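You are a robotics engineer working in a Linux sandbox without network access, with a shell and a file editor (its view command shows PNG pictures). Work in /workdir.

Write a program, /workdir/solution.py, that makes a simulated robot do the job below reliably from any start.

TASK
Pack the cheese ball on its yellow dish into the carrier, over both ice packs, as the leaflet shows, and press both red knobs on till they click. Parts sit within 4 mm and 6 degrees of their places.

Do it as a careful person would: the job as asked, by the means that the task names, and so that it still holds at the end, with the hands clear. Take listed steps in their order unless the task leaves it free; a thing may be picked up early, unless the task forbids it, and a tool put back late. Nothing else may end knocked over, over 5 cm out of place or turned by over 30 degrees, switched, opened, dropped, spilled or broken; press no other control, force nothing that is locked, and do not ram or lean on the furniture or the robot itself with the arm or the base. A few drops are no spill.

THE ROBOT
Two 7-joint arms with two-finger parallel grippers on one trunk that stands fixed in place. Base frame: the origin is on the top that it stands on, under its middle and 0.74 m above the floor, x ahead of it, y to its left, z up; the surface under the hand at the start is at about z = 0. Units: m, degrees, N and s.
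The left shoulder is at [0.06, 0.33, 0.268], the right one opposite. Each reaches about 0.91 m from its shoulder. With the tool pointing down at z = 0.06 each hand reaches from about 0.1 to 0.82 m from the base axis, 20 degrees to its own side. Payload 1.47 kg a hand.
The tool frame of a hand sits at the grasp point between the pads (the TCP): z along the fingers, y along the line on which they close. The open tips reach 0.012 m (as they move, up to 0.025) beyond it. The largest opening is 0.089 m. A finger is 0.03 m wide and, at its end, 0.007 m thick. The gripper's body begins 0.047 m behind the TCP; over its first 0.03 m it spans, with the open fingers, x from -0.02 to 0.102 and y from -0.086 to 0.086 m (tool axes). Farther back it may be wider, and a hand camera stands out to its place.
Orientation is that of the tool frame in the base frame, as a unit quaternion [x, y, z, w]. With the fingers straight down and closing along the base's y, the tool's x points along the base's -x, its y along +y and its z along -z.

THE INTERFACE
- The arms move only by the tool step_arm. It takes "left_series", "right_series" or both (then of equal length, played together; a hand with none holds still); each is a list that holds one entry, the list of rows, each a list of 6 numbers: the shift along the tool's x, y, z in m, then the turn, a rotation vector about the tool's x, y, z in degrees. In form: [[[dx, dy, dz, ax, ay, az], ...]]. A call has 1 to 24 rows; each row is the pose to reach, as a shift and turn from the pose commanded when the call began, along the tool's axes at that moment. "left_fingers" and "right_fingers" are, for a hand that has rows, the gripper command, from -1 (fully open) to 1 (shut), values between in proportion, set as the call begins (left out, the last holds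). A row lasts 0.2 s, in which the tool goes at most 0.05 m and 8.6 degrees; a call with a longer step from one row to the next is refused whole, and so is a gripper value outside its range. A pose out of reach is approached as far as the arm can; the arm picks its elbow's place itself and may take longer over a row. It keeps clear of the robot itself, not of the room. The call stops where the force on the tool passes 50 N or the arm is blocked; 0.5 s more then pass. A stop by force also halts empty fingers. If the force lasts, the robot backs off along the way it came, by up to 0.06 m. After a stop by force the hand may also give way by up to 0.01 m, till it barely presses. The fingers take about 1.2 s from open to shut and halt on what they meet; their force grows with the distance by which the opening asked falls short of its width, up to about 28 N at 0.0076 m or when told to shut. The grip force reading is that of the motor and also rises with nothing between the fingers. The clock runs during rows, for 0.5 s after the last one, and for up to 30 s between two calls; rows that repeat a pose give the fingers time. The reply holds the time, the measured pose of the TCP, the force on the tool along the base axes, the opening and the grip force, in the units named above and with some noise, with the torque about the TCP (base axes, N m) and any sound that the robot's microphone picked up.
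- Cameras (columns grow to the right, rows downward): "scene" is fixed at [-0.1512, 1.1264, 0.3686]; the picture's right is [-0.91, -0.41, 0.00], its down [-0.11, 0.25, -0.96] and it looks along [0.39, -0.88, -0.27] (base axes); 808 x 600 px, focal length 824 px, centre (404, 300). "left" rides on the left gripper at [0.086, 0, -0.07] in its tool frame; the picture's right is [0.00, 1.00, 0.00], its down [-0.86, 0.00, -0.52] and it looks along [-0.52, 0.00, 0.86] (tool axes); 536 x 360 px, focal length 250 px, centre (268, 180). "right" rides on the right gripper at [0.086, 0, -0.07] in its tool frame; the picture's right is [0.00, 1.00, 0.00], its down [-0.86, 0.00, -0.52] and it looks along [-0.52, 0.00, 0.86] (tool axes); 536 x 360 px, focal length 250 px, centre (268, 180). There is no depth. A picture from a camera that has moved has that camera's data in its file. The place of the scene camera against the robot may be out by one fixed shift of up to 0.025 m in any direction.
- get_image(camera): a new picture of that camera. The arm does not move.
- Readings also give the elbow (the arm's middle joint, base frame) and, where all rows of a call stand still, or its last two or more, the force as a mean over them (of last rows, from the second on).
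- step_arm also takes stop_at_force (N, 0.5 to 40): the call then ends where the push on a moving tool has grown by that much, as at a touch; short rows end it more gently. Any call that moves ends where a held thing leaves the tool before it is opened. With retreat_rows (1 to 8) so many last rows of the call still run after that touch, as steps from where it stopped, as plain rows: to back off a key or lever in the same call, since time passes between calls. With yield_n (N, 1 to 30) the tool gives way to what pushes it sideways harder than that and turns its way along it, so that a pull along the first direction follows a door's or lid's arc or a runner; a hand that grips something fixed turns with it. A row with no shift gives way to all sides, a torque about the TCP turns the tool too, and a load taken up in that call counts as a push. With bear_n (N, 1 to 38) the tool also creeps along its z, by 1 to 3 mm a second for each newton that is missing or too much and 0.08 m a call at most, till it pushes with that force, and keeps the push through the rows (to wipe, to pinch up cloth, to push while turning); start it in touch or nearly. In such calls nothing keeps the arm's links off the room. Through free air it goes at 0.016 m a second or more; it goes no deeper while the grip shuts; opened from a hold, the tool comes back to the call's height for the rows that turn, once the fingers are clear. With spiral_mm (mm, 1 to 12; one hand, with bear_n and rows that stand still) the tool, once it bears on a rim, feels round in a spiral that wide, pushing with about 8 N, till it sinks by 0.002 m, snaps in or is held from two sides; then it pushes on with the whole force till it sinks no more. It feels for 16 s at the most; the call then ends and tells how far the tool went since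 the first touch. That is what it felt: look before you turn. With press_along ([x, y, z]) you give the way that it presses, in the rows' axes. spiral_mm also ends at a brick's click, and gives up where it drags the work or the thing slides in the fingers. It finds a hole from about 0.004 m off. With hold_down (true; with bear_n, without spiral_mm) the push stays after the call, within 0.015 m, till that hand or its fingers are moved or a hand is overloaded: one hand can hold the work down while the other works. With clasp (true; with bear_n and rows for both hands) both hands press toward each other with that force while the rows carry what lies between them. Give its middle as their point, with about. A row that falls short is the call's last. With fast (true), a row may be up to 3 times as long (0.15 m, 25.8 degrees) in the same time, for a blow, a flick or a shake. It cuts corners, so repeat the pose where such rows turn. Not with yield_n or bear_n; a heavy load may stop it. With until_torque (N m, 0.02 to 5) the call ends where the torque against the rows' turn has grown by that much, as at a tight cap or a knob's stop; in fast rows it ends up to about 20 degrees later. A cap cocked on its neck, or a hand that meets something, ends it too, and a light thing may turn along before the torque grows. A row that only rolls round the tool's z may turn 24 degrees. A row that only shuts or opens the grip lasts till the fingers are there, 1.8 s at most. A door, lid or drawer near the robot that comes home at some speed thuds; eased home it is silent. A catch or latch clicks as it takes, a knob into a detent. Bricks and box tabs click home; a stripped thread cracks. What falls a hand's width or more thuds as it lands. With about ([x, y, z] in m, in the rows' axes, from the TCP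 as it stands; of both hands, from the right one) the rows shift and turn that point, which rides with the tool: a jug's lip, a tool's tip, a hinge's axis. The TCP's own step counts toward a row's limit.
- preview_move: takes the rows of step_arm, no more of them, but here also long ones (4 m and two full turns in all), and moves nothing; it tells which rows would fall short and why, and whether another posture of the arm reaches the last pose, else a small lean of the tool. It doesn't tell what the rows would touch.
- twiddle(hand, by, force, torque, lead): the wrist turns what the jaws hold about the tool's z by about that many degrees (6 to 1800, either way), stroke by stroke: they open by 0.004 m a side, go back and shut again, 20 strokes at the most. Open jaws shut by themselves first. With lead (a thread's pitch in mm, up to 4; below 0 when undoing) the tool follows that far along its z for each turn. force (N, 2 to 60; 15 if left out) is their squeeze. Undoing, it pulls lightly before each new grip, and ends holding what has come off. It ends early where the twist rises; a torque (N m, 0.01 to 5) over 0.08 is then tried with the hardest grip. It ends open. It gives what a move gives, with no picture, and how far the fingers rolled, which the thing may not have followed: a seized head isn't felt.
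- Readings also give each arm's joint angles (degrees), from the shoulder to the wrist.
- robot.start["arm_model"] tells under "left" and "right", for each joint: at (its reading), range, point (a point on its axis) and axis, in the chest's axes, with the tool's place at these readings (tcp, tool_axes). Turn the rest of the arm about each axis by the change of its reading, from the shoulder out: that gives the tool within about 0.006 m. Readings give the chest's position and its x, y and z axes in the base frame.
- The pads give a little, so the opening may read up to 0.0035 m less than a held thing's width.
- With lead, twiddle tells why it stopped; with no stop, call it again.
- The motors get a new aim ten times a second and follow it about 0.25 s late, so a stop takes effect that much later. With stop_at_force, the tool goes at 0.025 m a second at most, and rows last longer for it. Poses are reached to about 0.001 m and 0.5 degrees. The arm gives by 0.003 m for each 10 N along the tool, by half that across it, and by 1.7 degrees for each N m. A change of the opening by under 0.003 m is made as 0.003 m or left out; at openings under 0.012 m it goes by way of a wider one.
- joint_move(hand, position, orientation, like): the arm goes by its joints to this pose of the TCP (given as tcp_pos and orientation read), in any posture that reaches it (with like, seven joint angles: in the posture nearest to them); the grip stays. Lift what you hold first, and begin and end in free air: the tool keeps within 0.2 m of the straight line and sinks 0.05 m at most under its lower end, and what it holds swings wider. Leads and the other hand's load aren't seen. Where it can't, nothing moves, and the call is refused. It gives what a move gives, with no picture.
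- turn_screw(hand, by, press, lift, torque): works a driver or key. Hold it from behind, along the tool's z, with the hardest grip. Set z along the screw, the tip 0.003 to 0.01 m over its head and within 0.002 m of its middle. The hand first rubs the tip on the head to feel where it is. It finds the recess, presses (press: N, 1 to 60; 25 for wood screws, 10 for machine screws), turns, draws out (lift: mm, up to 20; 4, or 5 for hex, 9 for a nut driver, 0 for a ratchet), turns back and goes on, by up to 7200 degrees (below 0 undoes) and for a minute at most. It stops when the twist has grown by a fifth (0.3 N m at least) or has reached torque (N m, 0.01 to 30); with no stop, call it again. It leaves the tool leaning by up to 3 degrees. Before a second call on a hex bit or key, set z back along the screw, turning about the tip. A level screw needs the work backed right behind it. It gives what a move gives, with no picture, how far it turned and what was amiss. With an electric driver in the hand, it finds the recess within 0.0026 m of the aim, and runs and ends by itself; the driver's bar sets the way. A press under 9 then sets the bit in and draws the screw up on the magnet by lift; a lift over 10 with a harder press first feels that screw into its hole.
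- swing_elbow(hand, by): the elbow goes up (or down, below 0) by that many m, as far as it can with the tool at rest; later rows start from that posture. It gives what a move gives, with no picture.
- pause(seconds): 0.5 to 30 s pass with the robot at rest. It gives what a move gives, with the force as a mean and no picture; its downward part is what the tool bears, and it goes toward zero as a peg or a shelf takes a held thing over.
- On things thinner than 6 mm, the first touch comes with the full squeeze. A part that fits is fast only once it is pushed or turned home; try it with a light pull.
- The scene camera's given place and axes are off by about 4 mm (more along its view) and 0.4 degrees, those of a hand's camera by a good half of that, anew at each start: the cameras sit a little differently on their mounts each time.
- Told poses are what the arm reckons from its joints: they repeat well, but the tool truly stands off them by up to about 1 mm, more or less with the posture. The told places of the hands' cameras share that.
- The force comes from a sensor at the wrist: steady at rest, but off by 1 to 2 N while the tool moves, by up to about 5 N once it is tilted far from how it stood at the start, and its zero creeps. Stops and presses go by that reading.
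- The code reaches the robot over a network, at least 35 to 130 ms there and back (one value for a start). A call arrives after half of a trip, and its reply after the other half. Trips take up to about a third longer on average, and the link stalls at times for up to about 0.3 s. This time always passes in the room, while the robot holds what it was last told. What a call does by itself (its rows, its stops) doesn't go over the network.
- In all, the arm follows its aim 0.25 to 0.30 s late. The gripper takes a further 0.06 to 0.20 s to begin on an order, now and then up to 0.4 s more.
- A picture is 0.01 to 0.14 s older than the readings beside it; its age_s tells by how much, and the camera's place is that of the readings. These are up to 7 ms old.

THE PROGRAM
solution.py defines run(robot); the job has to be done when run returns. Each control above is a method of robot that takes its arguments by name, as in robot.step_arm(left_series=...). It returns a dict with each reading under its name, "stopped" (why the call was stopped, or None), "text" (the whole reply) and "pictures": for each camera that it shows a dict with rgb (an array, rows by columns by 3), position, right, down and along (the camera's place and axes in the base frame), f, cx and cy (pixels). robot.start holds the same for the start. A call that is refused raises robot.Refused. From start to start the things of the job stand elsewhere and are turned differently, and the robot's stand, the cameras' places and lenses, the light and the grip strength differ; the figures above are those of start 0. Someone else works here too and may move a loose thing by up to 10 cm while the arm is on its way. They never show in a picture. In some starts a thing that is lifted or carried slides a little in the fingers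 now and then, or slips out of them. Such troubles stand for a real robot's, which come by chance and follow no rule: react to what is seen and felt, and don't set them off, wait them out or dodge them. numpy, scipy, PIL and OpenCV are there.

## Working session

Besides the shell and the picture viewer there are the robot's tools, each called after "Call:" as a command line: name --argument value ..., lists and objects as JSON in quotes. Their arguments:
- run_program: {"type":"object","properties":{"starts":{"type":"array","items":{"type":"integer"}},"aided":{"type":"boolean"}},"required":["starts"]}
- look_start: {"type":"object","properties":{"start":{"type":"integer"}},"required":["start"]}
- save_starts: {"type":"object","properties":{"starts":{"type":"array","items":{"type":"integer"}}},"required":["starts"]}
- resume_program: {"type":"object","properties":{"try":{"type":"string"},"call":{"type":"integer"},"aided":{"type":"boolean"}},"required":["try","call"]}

Start 0 reads:
clock: 0.0
left_tcp_pos: [0.4182, 0.4854, 0.2588]
left_orientation: [0.0, 1.0, 0.0, 0.0]
left_wrist_force: [0.0, 0.0, 0.0]
left_wrist_torque: [0.0, 0.0, 0.0]
left_gripper_width: 0.0889
left_finger_force: 0.0
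left_joint angles: [-63.3, -20.4, 35.3, 128.3, 12.5, 69.1, 145.7]
left_elbow: [0.0588, 0.261, 0.558]
right_tcp_pos: [0.3883, -0.05, 0.3209]
right_orientation: [0.0, 1.0, 0.0, 0.0]
right_wrist_force: [0.0, 0.0, 0.0]
right_wrist_torque: [0.0, 0.0, 0.0]
right_gripper_width: 0.0889
right_finger_force: 0.1
right_joint angles: [36.3, -9.4, 3.8, 111.7, 0.7, 77.6, -140.1]
right_elbow: [0.061, -0.3249, 0.566]
chest position: [-0.0, 0.0001, 0.2682]
chest axes: [[1.0, 0.0, 0.0], [0.0, 1.0, 0.0], [0.0, 0.0, 1.0]]
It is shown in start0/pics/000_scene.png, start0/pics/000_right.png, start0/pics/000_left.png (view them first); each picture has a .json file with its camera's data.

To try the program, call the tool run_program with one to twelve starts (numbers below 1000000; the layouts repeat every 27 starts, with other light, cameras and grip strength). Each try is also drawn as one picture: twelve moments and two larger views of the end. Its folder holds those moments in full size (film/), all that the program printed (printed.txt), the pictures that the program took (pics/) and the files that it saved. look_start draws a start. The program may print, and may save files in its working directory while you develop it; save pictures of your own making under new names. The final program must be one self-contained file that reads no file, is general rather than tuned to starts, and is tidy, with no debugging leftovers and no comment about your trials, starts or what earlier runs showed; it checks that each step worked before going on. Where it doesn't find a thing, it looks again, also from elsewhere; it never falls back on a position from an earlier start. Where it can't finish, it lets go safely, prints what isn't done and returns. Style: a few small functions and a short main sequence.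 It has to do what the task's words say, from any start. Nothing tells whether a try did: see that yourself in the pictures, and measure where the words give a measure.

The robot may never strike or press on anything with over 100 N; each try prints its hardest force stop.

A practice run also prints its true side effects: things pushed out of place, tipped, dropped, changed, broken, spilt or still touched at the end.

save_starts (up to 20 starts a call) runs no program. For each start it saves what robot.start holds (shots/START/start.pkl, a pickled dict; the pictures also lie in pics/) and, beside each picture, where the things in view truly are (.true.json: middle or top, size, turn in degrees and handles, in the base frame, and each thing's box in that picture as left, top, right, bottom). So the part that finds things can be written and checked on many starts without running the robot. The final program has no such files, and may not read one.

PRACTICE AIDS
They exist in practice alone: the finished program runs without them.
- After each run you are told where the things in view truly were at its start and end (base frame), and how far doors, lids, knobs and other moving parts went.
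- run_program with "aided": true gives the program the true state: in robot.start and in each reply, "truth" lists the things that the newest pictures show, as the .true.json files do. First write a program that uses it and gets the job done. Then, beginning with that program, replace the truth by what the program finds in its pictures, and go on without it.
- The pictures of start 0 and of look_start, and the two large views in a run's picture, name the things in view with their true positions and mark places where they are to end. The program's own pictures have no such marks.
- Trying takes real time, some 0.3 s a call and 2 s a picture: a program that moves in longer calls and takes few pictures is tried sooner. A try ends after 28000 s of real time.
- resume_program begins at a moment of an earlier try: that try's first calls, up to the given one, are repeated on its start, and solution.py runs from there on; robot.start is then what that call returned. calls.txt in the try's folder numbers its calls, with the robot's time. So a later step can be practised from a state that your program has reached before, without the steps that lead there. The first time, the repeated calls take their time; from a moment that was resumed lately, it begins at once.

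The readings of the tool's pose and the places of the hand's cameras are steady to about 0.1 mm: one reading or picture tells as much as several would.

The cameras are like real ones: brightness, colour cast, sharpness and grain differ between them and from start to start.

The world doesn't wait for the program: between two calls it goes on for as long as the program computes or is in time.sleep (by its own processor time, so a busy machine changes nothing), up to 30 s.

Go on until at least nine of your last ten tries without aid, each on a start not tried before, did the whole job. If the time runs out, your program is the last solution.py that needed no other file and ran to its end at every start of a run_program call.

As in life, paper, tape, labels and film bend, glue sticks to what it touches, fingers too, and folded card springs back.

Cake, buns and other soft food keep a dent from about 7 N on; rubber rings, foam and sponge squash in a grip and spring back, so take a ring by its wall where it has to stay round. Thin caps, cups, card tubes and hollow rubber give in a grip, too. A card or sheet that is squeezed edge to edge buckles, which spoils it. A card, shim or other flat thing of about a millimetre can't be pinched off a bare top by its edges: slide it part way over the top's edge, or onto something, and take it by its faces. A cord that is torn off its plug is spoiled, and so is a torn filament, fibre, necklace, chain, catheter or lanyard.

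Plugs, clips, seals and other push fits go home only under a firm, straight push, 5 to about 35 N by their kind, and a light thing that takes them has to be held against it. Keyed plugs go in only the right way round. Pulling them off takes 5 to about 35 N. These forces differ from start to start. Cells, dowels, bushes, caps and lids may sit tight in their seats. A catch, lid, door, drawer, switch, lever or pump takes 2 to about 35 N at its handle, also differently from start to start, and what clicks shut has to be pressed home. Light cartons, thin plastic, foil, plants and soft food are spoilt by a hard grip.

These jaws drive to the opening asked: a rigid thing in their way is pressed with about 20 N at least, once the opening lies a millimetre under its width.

```bash
cd /workdir; ls -laR . | head -50; cat start0/pics/*.json; nproc; python3 -V
```

```text
.:
total 16
drwxr-xr-x  4 agent agent 4096 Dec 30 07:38 .
drwxr-xr-x 22 root  root  4096 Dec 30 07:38 ..
drwxr-xr-x  2 agent agent 4096 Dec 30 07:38 pics
drwxr-xr-x  3 agent agent 4096 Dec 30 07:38 start0

./pics:
total 8
drwxr-xr-x 2 agent agent 4096 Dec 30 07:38 .
drwxr-xr-x 4 agent agent 4096 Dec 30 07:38 ..

./start0:
total 12
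drwxr-xr-x 3 agent agent 4096 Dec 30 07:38 .
drwxr-xr-x 4 agent agent 4096 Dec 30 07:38 ..
drwxr-xr-x 2 agent agent 4096 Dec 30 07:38 pics

./start0/pics:
total 1224
drwxr-xr-x 2 agent agent   4096 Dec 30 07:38 .
drwxr-xr-x 3 agent agent   4096 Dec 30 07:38 ..
-rw-r--r-- 1 agent agent    190 Jan  1  1970 000_left.json
-rw-r--r-- 1 agent agent 282318 Jan  1  1970 000_left.png
-rw-r--r-- 1 agent agent    196 Jan  1  1970 000_right.json
-rw-r--r-- 1 agent agent 254080 Jan  1  1970 000_right.png
-rw-r--r-- 1 agent agent    198 Jan  1  1970 000_scene.json
-rw-r--r-- 1 agent agent 689355 Jan  1  1970 000_scene.png
{"position": [0.3323, 0.4855, 0.3295], "right": [-0.0005, 1.0, -0.0], "down": [0.857, 0.0004, 0.5153], "along": [0.5153, 0.0002, -0.857], "f": 249.8, "cx": 268.0, "cy": 180.0, "age_s": 0.03}{"position": [0.3043, -0.0498, 0.3915], "right": [0.0001, 1.0, 0.0015], "down": [0.8569, -0.0009, 0.5155], "along": [0.5155, 0.0012, -0.8569], "f": 249.8, "cx": 268.0, "cy": 180.0, "age_s": 0.048}{"position": [-0.1512, 1.1264, 0.3686], "right": [-0.9128, -0.4084, 0.0], "down": [-0.11, 0.2457, -0.9631], "along": [0.3934, -0.8791, -0.2692], "f": 824.2, "cx": 404.0, "cy": 300.0, "age_s": 0.102}2
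Python 3.13.15
```

View /workdir/start0/pics/000_scene.png

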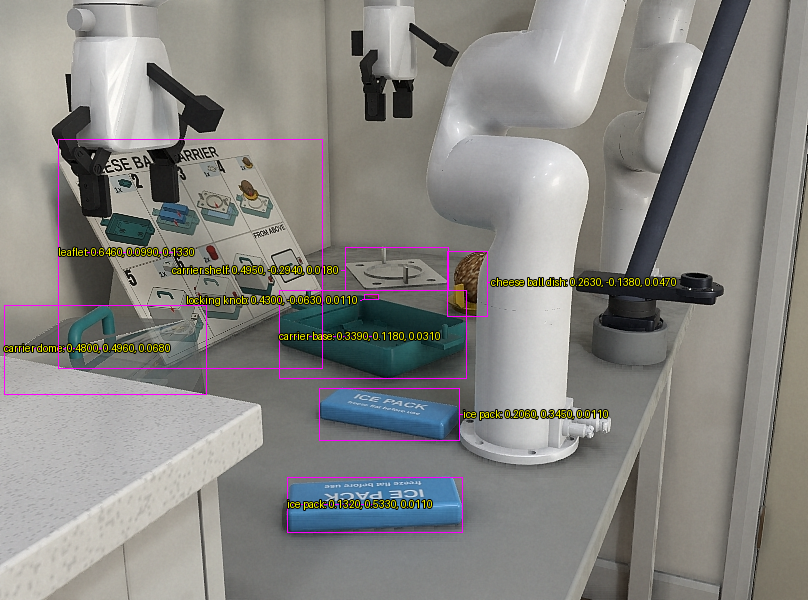

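View /workdir/start0/pics/000_right.png

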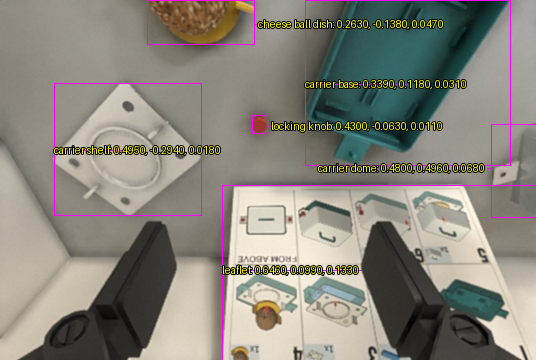

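View /workdir/start0/pics/000_left.png

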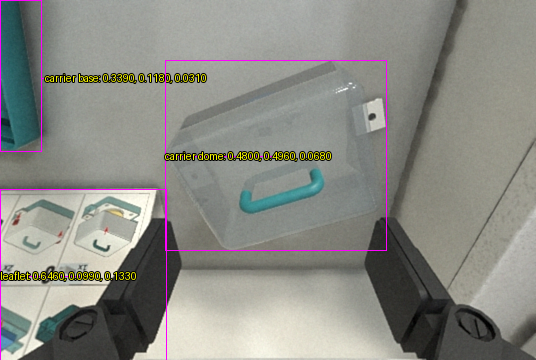

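Call:
save_starts --starts '[0,1,2,3,4,5,6,7,8,9,10,11,12,13]'

```text
shots/0: start.pkl, pics/000_scene.true.json, pics/000_right.true.json, pics/000_left.true.json
shots/1: start.pkl, pics/000_scene.true.json, pics/000_right.true.json, pics/000_left.true.json
shots/2: start.pkl, pics/000_scene.true.json, pics/000_right.true.json, pics/000_left.true.json
shots/3: start.pkl, pics/000_scene.true.json, pics/000_right.true.json, pics/000_left.true.json
shots/4: start.pkl, pics/000_scene.true.json, pics/000_right.true.json, pics/000_left.true.json
shots/5: start.pkl, pics/000_scene.true.json, pics/000_right.true.json, pics/000_left.true.json
shots/6: start.pkl, pics/000_scene.true.json, pics/000_right.true.json, pics/000_left.true.json
shots/7: start.pkl, pics/000_scene.true.json, pics/000_right.true.json, pics/000_left.true.json
shots/8: start.pkl, pics/000_scene.true.json, pics/000_right.true.json, pics/000_left.true.json
shots/9: start.pkl, pics/000_scene.true.json, pics/000_right.true.json, pics/000_left.true.json
shots/10: start.pkl, pics/000_scene.true.json, pics/000_right.true.json, pics/000_left.true.json
shots/11: start.pkl, pics/000_scene.true.json, pics/000_right.true.json, pics/000_left.true.json
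shots/12: start.pkl, pics/000_scene.true.json, pics/000_right.true.json, pics/000_left.true.json
shots/13: start.pkl, pics/000_scene.true.json, pics/000_right.true.json, pics/000_left.true.json
```

Call:
look_start --start 1

```text
clock: 0.0
left_tcp_pos: [0.4257, 0.3477, 0.2864]
left_orientation: [0.0, 1.0, 0.0, 0.0]
left_wrist_force: [0.0, 0.0, 0.0]
left_wrist_torque: [0.0, 0.0, 0.0]
left_gripper_width: 0.0888
left_finger_force: 0.2
left_joint angles: [72.2, -47.0, -54.2, 126.2, -36.4, 86.7, -148.8]
left_elbow: [0.041, 0.527, 0.4899]
right_tcp_pos: [0.3868, -0.0607, 0.2934]
right_orientation: [0.0, 1.0, -0.001, 0.0]
right_wrist_force: [0.0, 0.0, 0.0]
right_wrist_torque: [0.0, 0.0, 0.0]
right_gripper_width: 0.0888
right_finger_force: 0.0
right_joint angles: [35.3, -10.7, 3.9, 117.5, 0.7, 73.2, -141.1]
right_elbow: [0.0559, -0.329, 0.5659]
chest position: [-0.0001, 0.0001, 0.268]
chest axes: [[1.0, 0.0, 0.0], [0.0, 1.0, 0.0], [0.0, 0.0, 1.0]]
pictures: runs/002_start1/pics/000_scene.png, runs/002_start1/pics/000_right.png, runs/002_start1/pics/000_left.png
```

```bash
cd /workdir; cat shots/0/pics/*.true.json; echo; python3 -c "
import pickle
s=pickle.load(open('shots/0/start.pkl','rb'))
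for k,v in s.items():
    if k=='pictures':
        for c,p in v.items(): print(c,{a:(b if a!='rgb' else b.shape) for a,b in p.items()})
    else: print(k,repr(v))
"
```

```text
{"time_s": 0.0, "things": [{"name": "carrier base", "centre": [0.339, 0.118, 0.031], "size": [0.298, 0.17, 0.061], "yaw": 162.0, "tilt": 0, "foot_top_z": [0.0, 0.061], "box": [0, 0, 41, 151]}, {"name": "ice pack", "centre": [0.206, 0.345, 0.011], "size": [0.15, 0.053, 0.022], "yaw": -179.0, "tilt": 0, "foot_top_z": [0.0, 0.022]}, {"name": "ice pack", "centre": [0.132, 0.533, 0.011], "size": [0.15, 0.053, 0.022], "yaw": 29.0, "tilt": 0, "foot_top_z": [0.0, 0.022]}, {"name": "carrier shelf", "centre": [0.495, -0.294, 0.018], "size": [0.209, 0.159, 0.036], "yaw": 129.0, "tilt": 0, "foot_top_z": [0.0, 0.036]}, {"name": "cheese ball dish", "centre": [0.263, -0.138, 0.047], "size": [0.148, 0.114, 0.095], "yaw": -107.0, "tilt": 0, "foot_top_z": [0.0, 0.095]}, {"name": "carrier dome", "centre": [0.48, 0.496, 0.068], "size": [0.297, 0.17, 0.137], "yaw": -70.0, "tilt": 0, "foot_top_z": [0.0, 0.137], "box": [165, 60, 386, 250]}, {"name": "locking knob", "centre": [0.43, -0.063, 0.011], "size": [0.024, 0.024, 0.022], "yaw": -111.0, "tilt": 0, "foot_top_z": [0.0, 0.022]}, {"name": "leaflet", "centre": [0.646, 0.099, 0.133], "size": [0.42, 0.193, 0.265], "yaw": -90.0, "tilt": 0, "foot_top_z": [0.0, 0.265], "box": [0, 189, 166, 360]}]}{"time_s": 0.0, "things": [{"name": "carrier base", "centre": [0.339, 0.118, 0.031], "size": [0.298, 0.17, 0.061], "yaw": 162.0, "tilt": 0, "foot_top_z": [0.0, 0.061], "box": [305, 0, 510, 165]}, {"name": "ice pack", "centre": [0.206, 0.345, 0.011], "size": [0.15, 0.053, 0.022], "yaw": -179.0, "tilt": 0, "foot_top_z": [0.0, 0.022]}, {"name": "ice pack", "centre": [0.132, 0.533, 0.011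], "size": [0.15, 0.053, 0.022], "yaw": 29.0, "tilt": 0, "foot_top_z": [0.0, 0.022]}, {"name": "carrier shelf", "centre": [0.495, -0.294, 0.018], "size": [0.209, 0.159, 0.036], "yaw": 129.0, "tilt": 0, "foot_top_z": [0.0, 0.036], "box": [54, 83, 201, 215]}, {"name": "cheese ball dish", "centre": [0.263, -0.138, 0.047], "size": [0.148, 0.114, 0.095], "yaw": -107.0, "tilt": 0, "foot_top_z": [0.0, 0.095], "box": [147, 0, 254, 44]}, {"name": "carrier dome", "centre": [0.48, 0.496, 0.068], "size": [0.297, 0.17, 0.137], "yaw": -70.0, "tilt": 0, "foot_top_z": [0.0, 0.137], "box": [491, 124, 536, 217]}, {"name": "locking knob", "centre": [0.43, -0.063, 0.011], "size": [0.024, 0.024, 0.022], "yaw": -111.0, "tilt": 0, "foot_top_z": [0.0, 0.022], "box": [252, 115, 267, 133]}, {"name": "leaflet", "centre": [0.646, 0.099, 0.133], "size": [0.42, 0.193, 0.265], "yaw": -90.0, "tilt": 0, "foot_top_z": [0.0, 0.265], "box": [222, 185, 536, 360]}]}{"time_s": 0.0, "things": [{"name": "carrier base", "centre": [0.339, 0.118, 0.031], "size": [0.298, 0.17, 0.061], "yaw": 162.0, "tilt": 0, "foot_top_z": [0.0, 0.061], "box": [279, 290, 466, 378]}, {"name": "ice pack", "centre": [0.206, 0.345, 0.011], "size": [0.15, 0.053, 0.022], "yaw": -179.0, "tilt": 0, "foot_top_z": [0.0, 0.022], "box": [319, 388, 459, 440]}, {"name": "ice pack", "centre": [0.132, 0.533, 0.011], "size": [0.15, 0.053, 0.022], "yaw": 29.0, "tilt": 0, "foot_top_z": [0.0, 0.022], "box": [287, 477, 462, 532]}, {"name": "carrier shelf", "centre": [0.495, -0.294, 0.018], "size": [0.209, 0.159, 0.036], "yaw": 129.0, "tilt": 0, "foot_top_z": [0.0, 0.036], "box": [345, 247, 448, 290]}, {"name": "cheese ball dish", "centre": [0.263, -0.138, 0.047], "size": [0.148, 0.114, 0.095], "yaw": -107.0, "tilt": 0, "foot_top_z": [0.0, 0.095], "box":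 [447, 251, 487, 316]}, {"name": "carrier dome", "centre": [0.48, 0.496, 0.068], "size": [0.297, 0.17, 0.137], "yaw": -70.0, "tilt": 0, "foot_top_z": [0.0, 0.137], "box": [4, 305, 206, 394]}, {"name": "locking knob", "centre": [0.43, -0.063, 0.011], "size": [0.024, 0.024, 0.022], "yaw": -111.0, "tilt": 0, "foot_top_z": [0.0, 0.022], "box": [364, 294, 378, 299]}, {"name": "leaflet", "centre": [0.646, 0.099, 0.133], "size": [0.42, 0.193, 0.265], "yaw": -90.0, "tilt": 0, "foot_top_z": [0.0, 0.265], "box": [58, 139, 322, 368]}]}
stopped None
text 'clock: 0.0\nleft_tcp_pos: [0.4182, 0.4854, 0.2588]\nleft_orientation: [0.0, 1.0, 0.0, 0.0]\nleft_wrist_force: [0.0, 0.0, 0.0]\nleft_wrist_torque: [0.0, 0.0, 0.0]\nleft_gripper_width: 0.0889\nleft_finger_force: 0.0\nleft_joint angles: [-63.3, -20.4, 35.3, 128.3, 12.5, 69.1, 145.7]\nleft_elbow: [0.0588, 0.261, 0.558]\nright_tcp_pos: [0.3883, -0.05, 0.3209]\nright_orientation: [0.0, 1.0, 0.0, 0.0]\nright_wrist_force: [0.0, 0.0, 0.0]\nright_wrist_torque: [0.0, 0.0, 0.0]\nright_gripper_width: 0.0889\nright_finger_force: 0.1\nright_joint angles: [36.3, -9.4, 3.8, 111.7, 0.7, 77.6, -140.1]\nright_elbow: [0.061, -0.3249, 0.566]\nchest position: [-0.0, 0.0001, 0.2682]\nchest axes: [[1.0, 0.0, 0.0], [0.0, 1.0, 0.0], [0.0, 0.0, 1.0]]'
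clock 0.0
left_tcp_pos [0.4182, 0.4854, 0.2588]
left_orientation [0.0, 1.0, 0.0, 0.0]
left_wrist_force [0.0, 0.0, 0.0]
left_wrist_torque [0.0, 0.0, 0.0]
left_gripper_width 0.0889
left_finger_force 0.0
left_joint angles [-63.3, -20.4, 35.3, 128.3, 12.5, 69.1, 145.7]
left_elbow [0.0588, 0.261, 0.558]
right_tcp_pos [0.3883, -0.05, 0.3209]
right_orientation [0.0, 1.0, 0.0, 0.0]
right_wrist_force [0.0, 0.0, 0.0]
right_wrist_torque [0.0, 0.0, 0.0]
right_gripper_width 0.0889
right_finger_force 0.1
right_joint angles [36.3, -9.4, 3.8, 111.7, 0.7, 77.6, -140.1]
right_elbow [0.061, -0.3249, 0.566]
chest position [-0.0, 0.0001, 0.2682]
chest axes [[1.0, 0.0, 0.0], [0.0, 1.0, 0.0], [0.0, 0.0, 1.0]]
scene {'position': array([-0.1512,  1.1264,  0.3686]), 'right': array([-0.9128, -0.4084,  0.    ]), 'down': array([-0.11  ,  0.2457, -0.9631]), 'along': array([ 0.3934, -0.8791, -0.2692]), 'f': 824.2, 'cx': 404.0, 'cy': 300.0, 'age_s': 0.102, 'rgb': (600, 808, 3)}
right {'position': array([ 0.3043, -0.0498,  0.3915]), 'right': array([1.0e-04, 1.0e+00, 1.5e-03]), 'down': array([ 0.8569, -0.0009,  0.5155]), 'along': array([ 0.5155,  0.0012, -0.8569]), 'f': 249.8, 'cx': 268.0, 'cy': 180.0, 'age_s': 0.048, 'rgb': (360, 536, 3)}
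left {'position': array([0.3323, 0.4855, 0.3295]), 'right': array([-5.e-04,  1.e+00, -0.e+00]), 'down': array([8.570e-01, 4.000e-04, 5.153e-01]), 'along': array([ 5.153e-01,  2.000e-04, -8.570e-01]), 'f': 249.8, 'cx': 268.0, 'cy': 180.0, 'age_s': 0.03, 'rgb': (360, 536, 3)}
arm_model {'left': {'at': [-63.35, -20.37, 35.3, 128.27, 12.47, 69.08, 145.75], 'range': [[-175.0, 175.0], [-116.0, 118.0], [-175.0, 175.0], [-3.0, 181.0], [-175.0, 175.0], [-95.0, 178.0], [-175.0, 175.0]], 'point': [[0.06, 0.33, 0.0], [0.06, 0.33, 0.0], [0.0143, 0.2388, 0.2747], [0.0594, 0.2611, 0.2896], [0.3554, 0.4427, 0.2378], [0.3554, 0.4427, 0.2378], [0.4182, 0.4855, 0.1408]], 'axis': [[0.0, 0.0, -1.0], [-0.8938, 0.4486, 0.0], [0.1561, 0.3111, -0.9375], [-0.4864, 0.8503, 0.2012], [-0.7717, -0.526, 0.3576], [-0.5634, 0.8262, -0.0004], [0.0003, 0.0007, 1.0]], 'slides': [False, False, False, False, False, False, False], 'tcp': [0.4182, 0.4854, -0.009], 'tool_axes': [[-1.0, -0.0007, 0.0003], [-0.0007, 1.0, -0.0007], [-0.0003, -0.0007, -1.0]]}, 'right': {'at': [36.28, -9.35, 3.82, 111.74, 0.67, 77.57, -140.09], 'range': [[-175.0, 175.0], [-116.0, 118.0], [-175.0, 175.0], [-3.0, 181.0], [-175.0, 175.0], [-95.0, 178.0], [-175.0, 175.0]], 'point': [[0.06, -0.33, 0.0], [0.06, -0.33, 0.0], [0.0216, -0.3582, 0.2891], [0.0612, -0.3248, 0.2977], [0.33, -0.0988, 0.2997], [0.33, -0.0988, 0.2997], [0.3883, -0.05, 0.2028]], 'axis': [[0.0, 0.0, 1.0], [-0.5918, 0.8061, 0.0], [-0.131, -0.0961, 0.9867], [-0.6434, 0.7655, -0.0108], [0.7491, 0.6266, -0.2149], [-0.6415, 0.7671, 0.0006], [-0.0001, 0.0006, -1.0]], 'slides': [False, False, False, False, False, False, False], 'tcp': [0.3883, -0.0499, 0.053], 'tool_axes': [[-1.0, 0.0001, 0.0001], [0.0001, 1.0, 0.0006], [-0.0001, 0.0006, -1.0]]}}
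```

Call:
save_starts --starts '[14,15,16,17,18,19,20,21,22,23,24,25,26]'

```text
shots/14: start.pkl, pics/000_scene.true.json, pics/000_right.true.json, pics/000_left.true.json
shots/15: start.pkl, pics/000_scene.true.json, pics/000_right.true.json, pics/000_left.true.json
shots/16: start.pkl, pics/000_scene.true.json, pics/000_right.true.json, pics/000_left.true.json
shots/17: start.pkl, pics/000_scene.true.json, pics/000_right.true.json, pics/000_left.true.json
shots/18: start.pkl, pics/000_scene.true.json, pics/000_right.true.json, pics/000_left.true.json
shots/19: start.pkl, pics/000_scene.true.json, pics/000_right.true.json, pics/000_left.true.json
shots/20: start.pkl, pics/000_scene.true.json, pics/000_right.true.json, pics/000_left.true.json
shots/21: start.pkl, pics/000_scene.true.json, pics/000_right.true.json, pics/000_left.true.json
shots/22: start.pkl, pics/000_scene.true.json, pics/000_right.true.json, pics/000_left.true.json
shots/23: start.pkl, pics/000_scene.true.json, pics/000_right.true.json, pics/000_left.true.json
shots/24: start.pkl, pics/000_scene.true.json, pics/000_right.true.json, pics/000_left.true.json
shots/25: start.pkl, pics/000_scene.true.json, pics/000_right.true.json, pics/000_left.true.json
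shots/26: start.pkl, pics/000_scene.true.json, pics/000_right.true.json, pics/000_left.true.json
```

View /workdir/runs/002_start1/pics/000_scene.png

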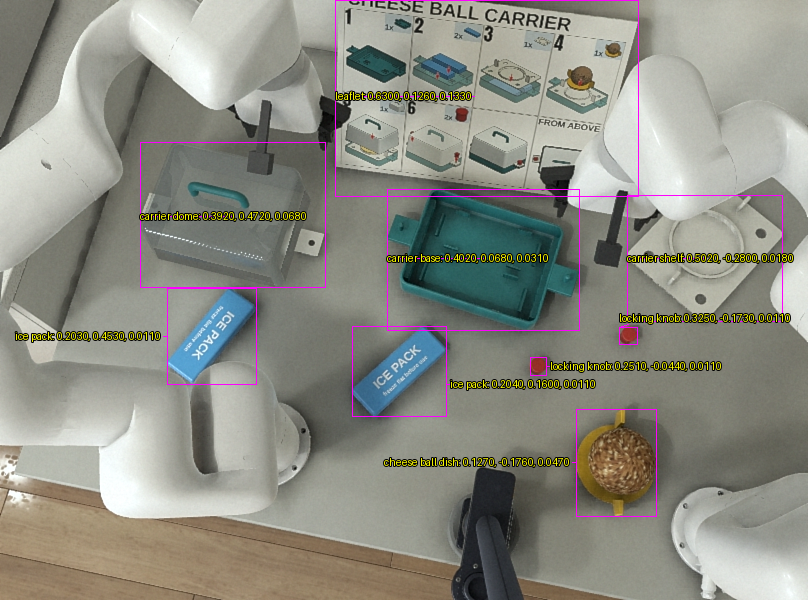

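```bash
cd /workdir; mkdir -p dev; cat > dev/sheet.py <<'E'
import pickle, json, numpy as np, cv2
for g in range(3):
    ims=[]
    for s in range(g*9,g*9+9):
        st=pickle.load(open(f'shots/{s}/start.pkl','rb'))
        im=cv2.resize(st['scene']['rgb'][:,:,::-1],(606,450),interpolation=cv2.INTER_AREA).copy()
        cv2.putText(im,str(s),(5,25),0,0.9,(0,0,255),2)
        ims.append(im)
    cv2.imwrite(f'dev/sheet{g}.png',np.vstack([np.hstack(ims[i:i+3]) for i in (0,3,6)]))
for s in range(27):
    st=pickle.load(open(f'shots/{s}/start.pkl','rb'))
    th={}
    for c in ('scene','left','right'):
        for t in json.load(open(f'shots/{s}/pics/000_{c}.true.json'))['things']:
            th[(t['name'],tuple(t['centre']))]=t
    print(s,st['scene']['position'],st['scene']['f'],st['left']['f'],st['right']['f'],st['left_tcp_pos'],st['right_tcp_pos'], st['left_joint angles'],st['right_joint angles'],st['arm_model']['left']['point'][0],st['arm_model']['right']['point'][0],st['chest position'])
    for t in th.values(): print('    ',t['name'],t['centre'],t['size'],t['yaw'])
E
python3 dev/sheet.py
```

```text
Traceback (most recent call last):
  File "/workdir/dev/sheet.py", line 6, in <module>
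    im=cv2.resize(st['scene']['rgb'][:,:,::-1],(606,450),interpolation=cv2.INTER_AREA).copy()
                  ~~^^^^^^^^^
KeyError: 'scene'
```

View /workdir/dev/sheet0.png

```text
The path /workdir/dev/sheet0.png does not exist. Please provide a valid path.
```

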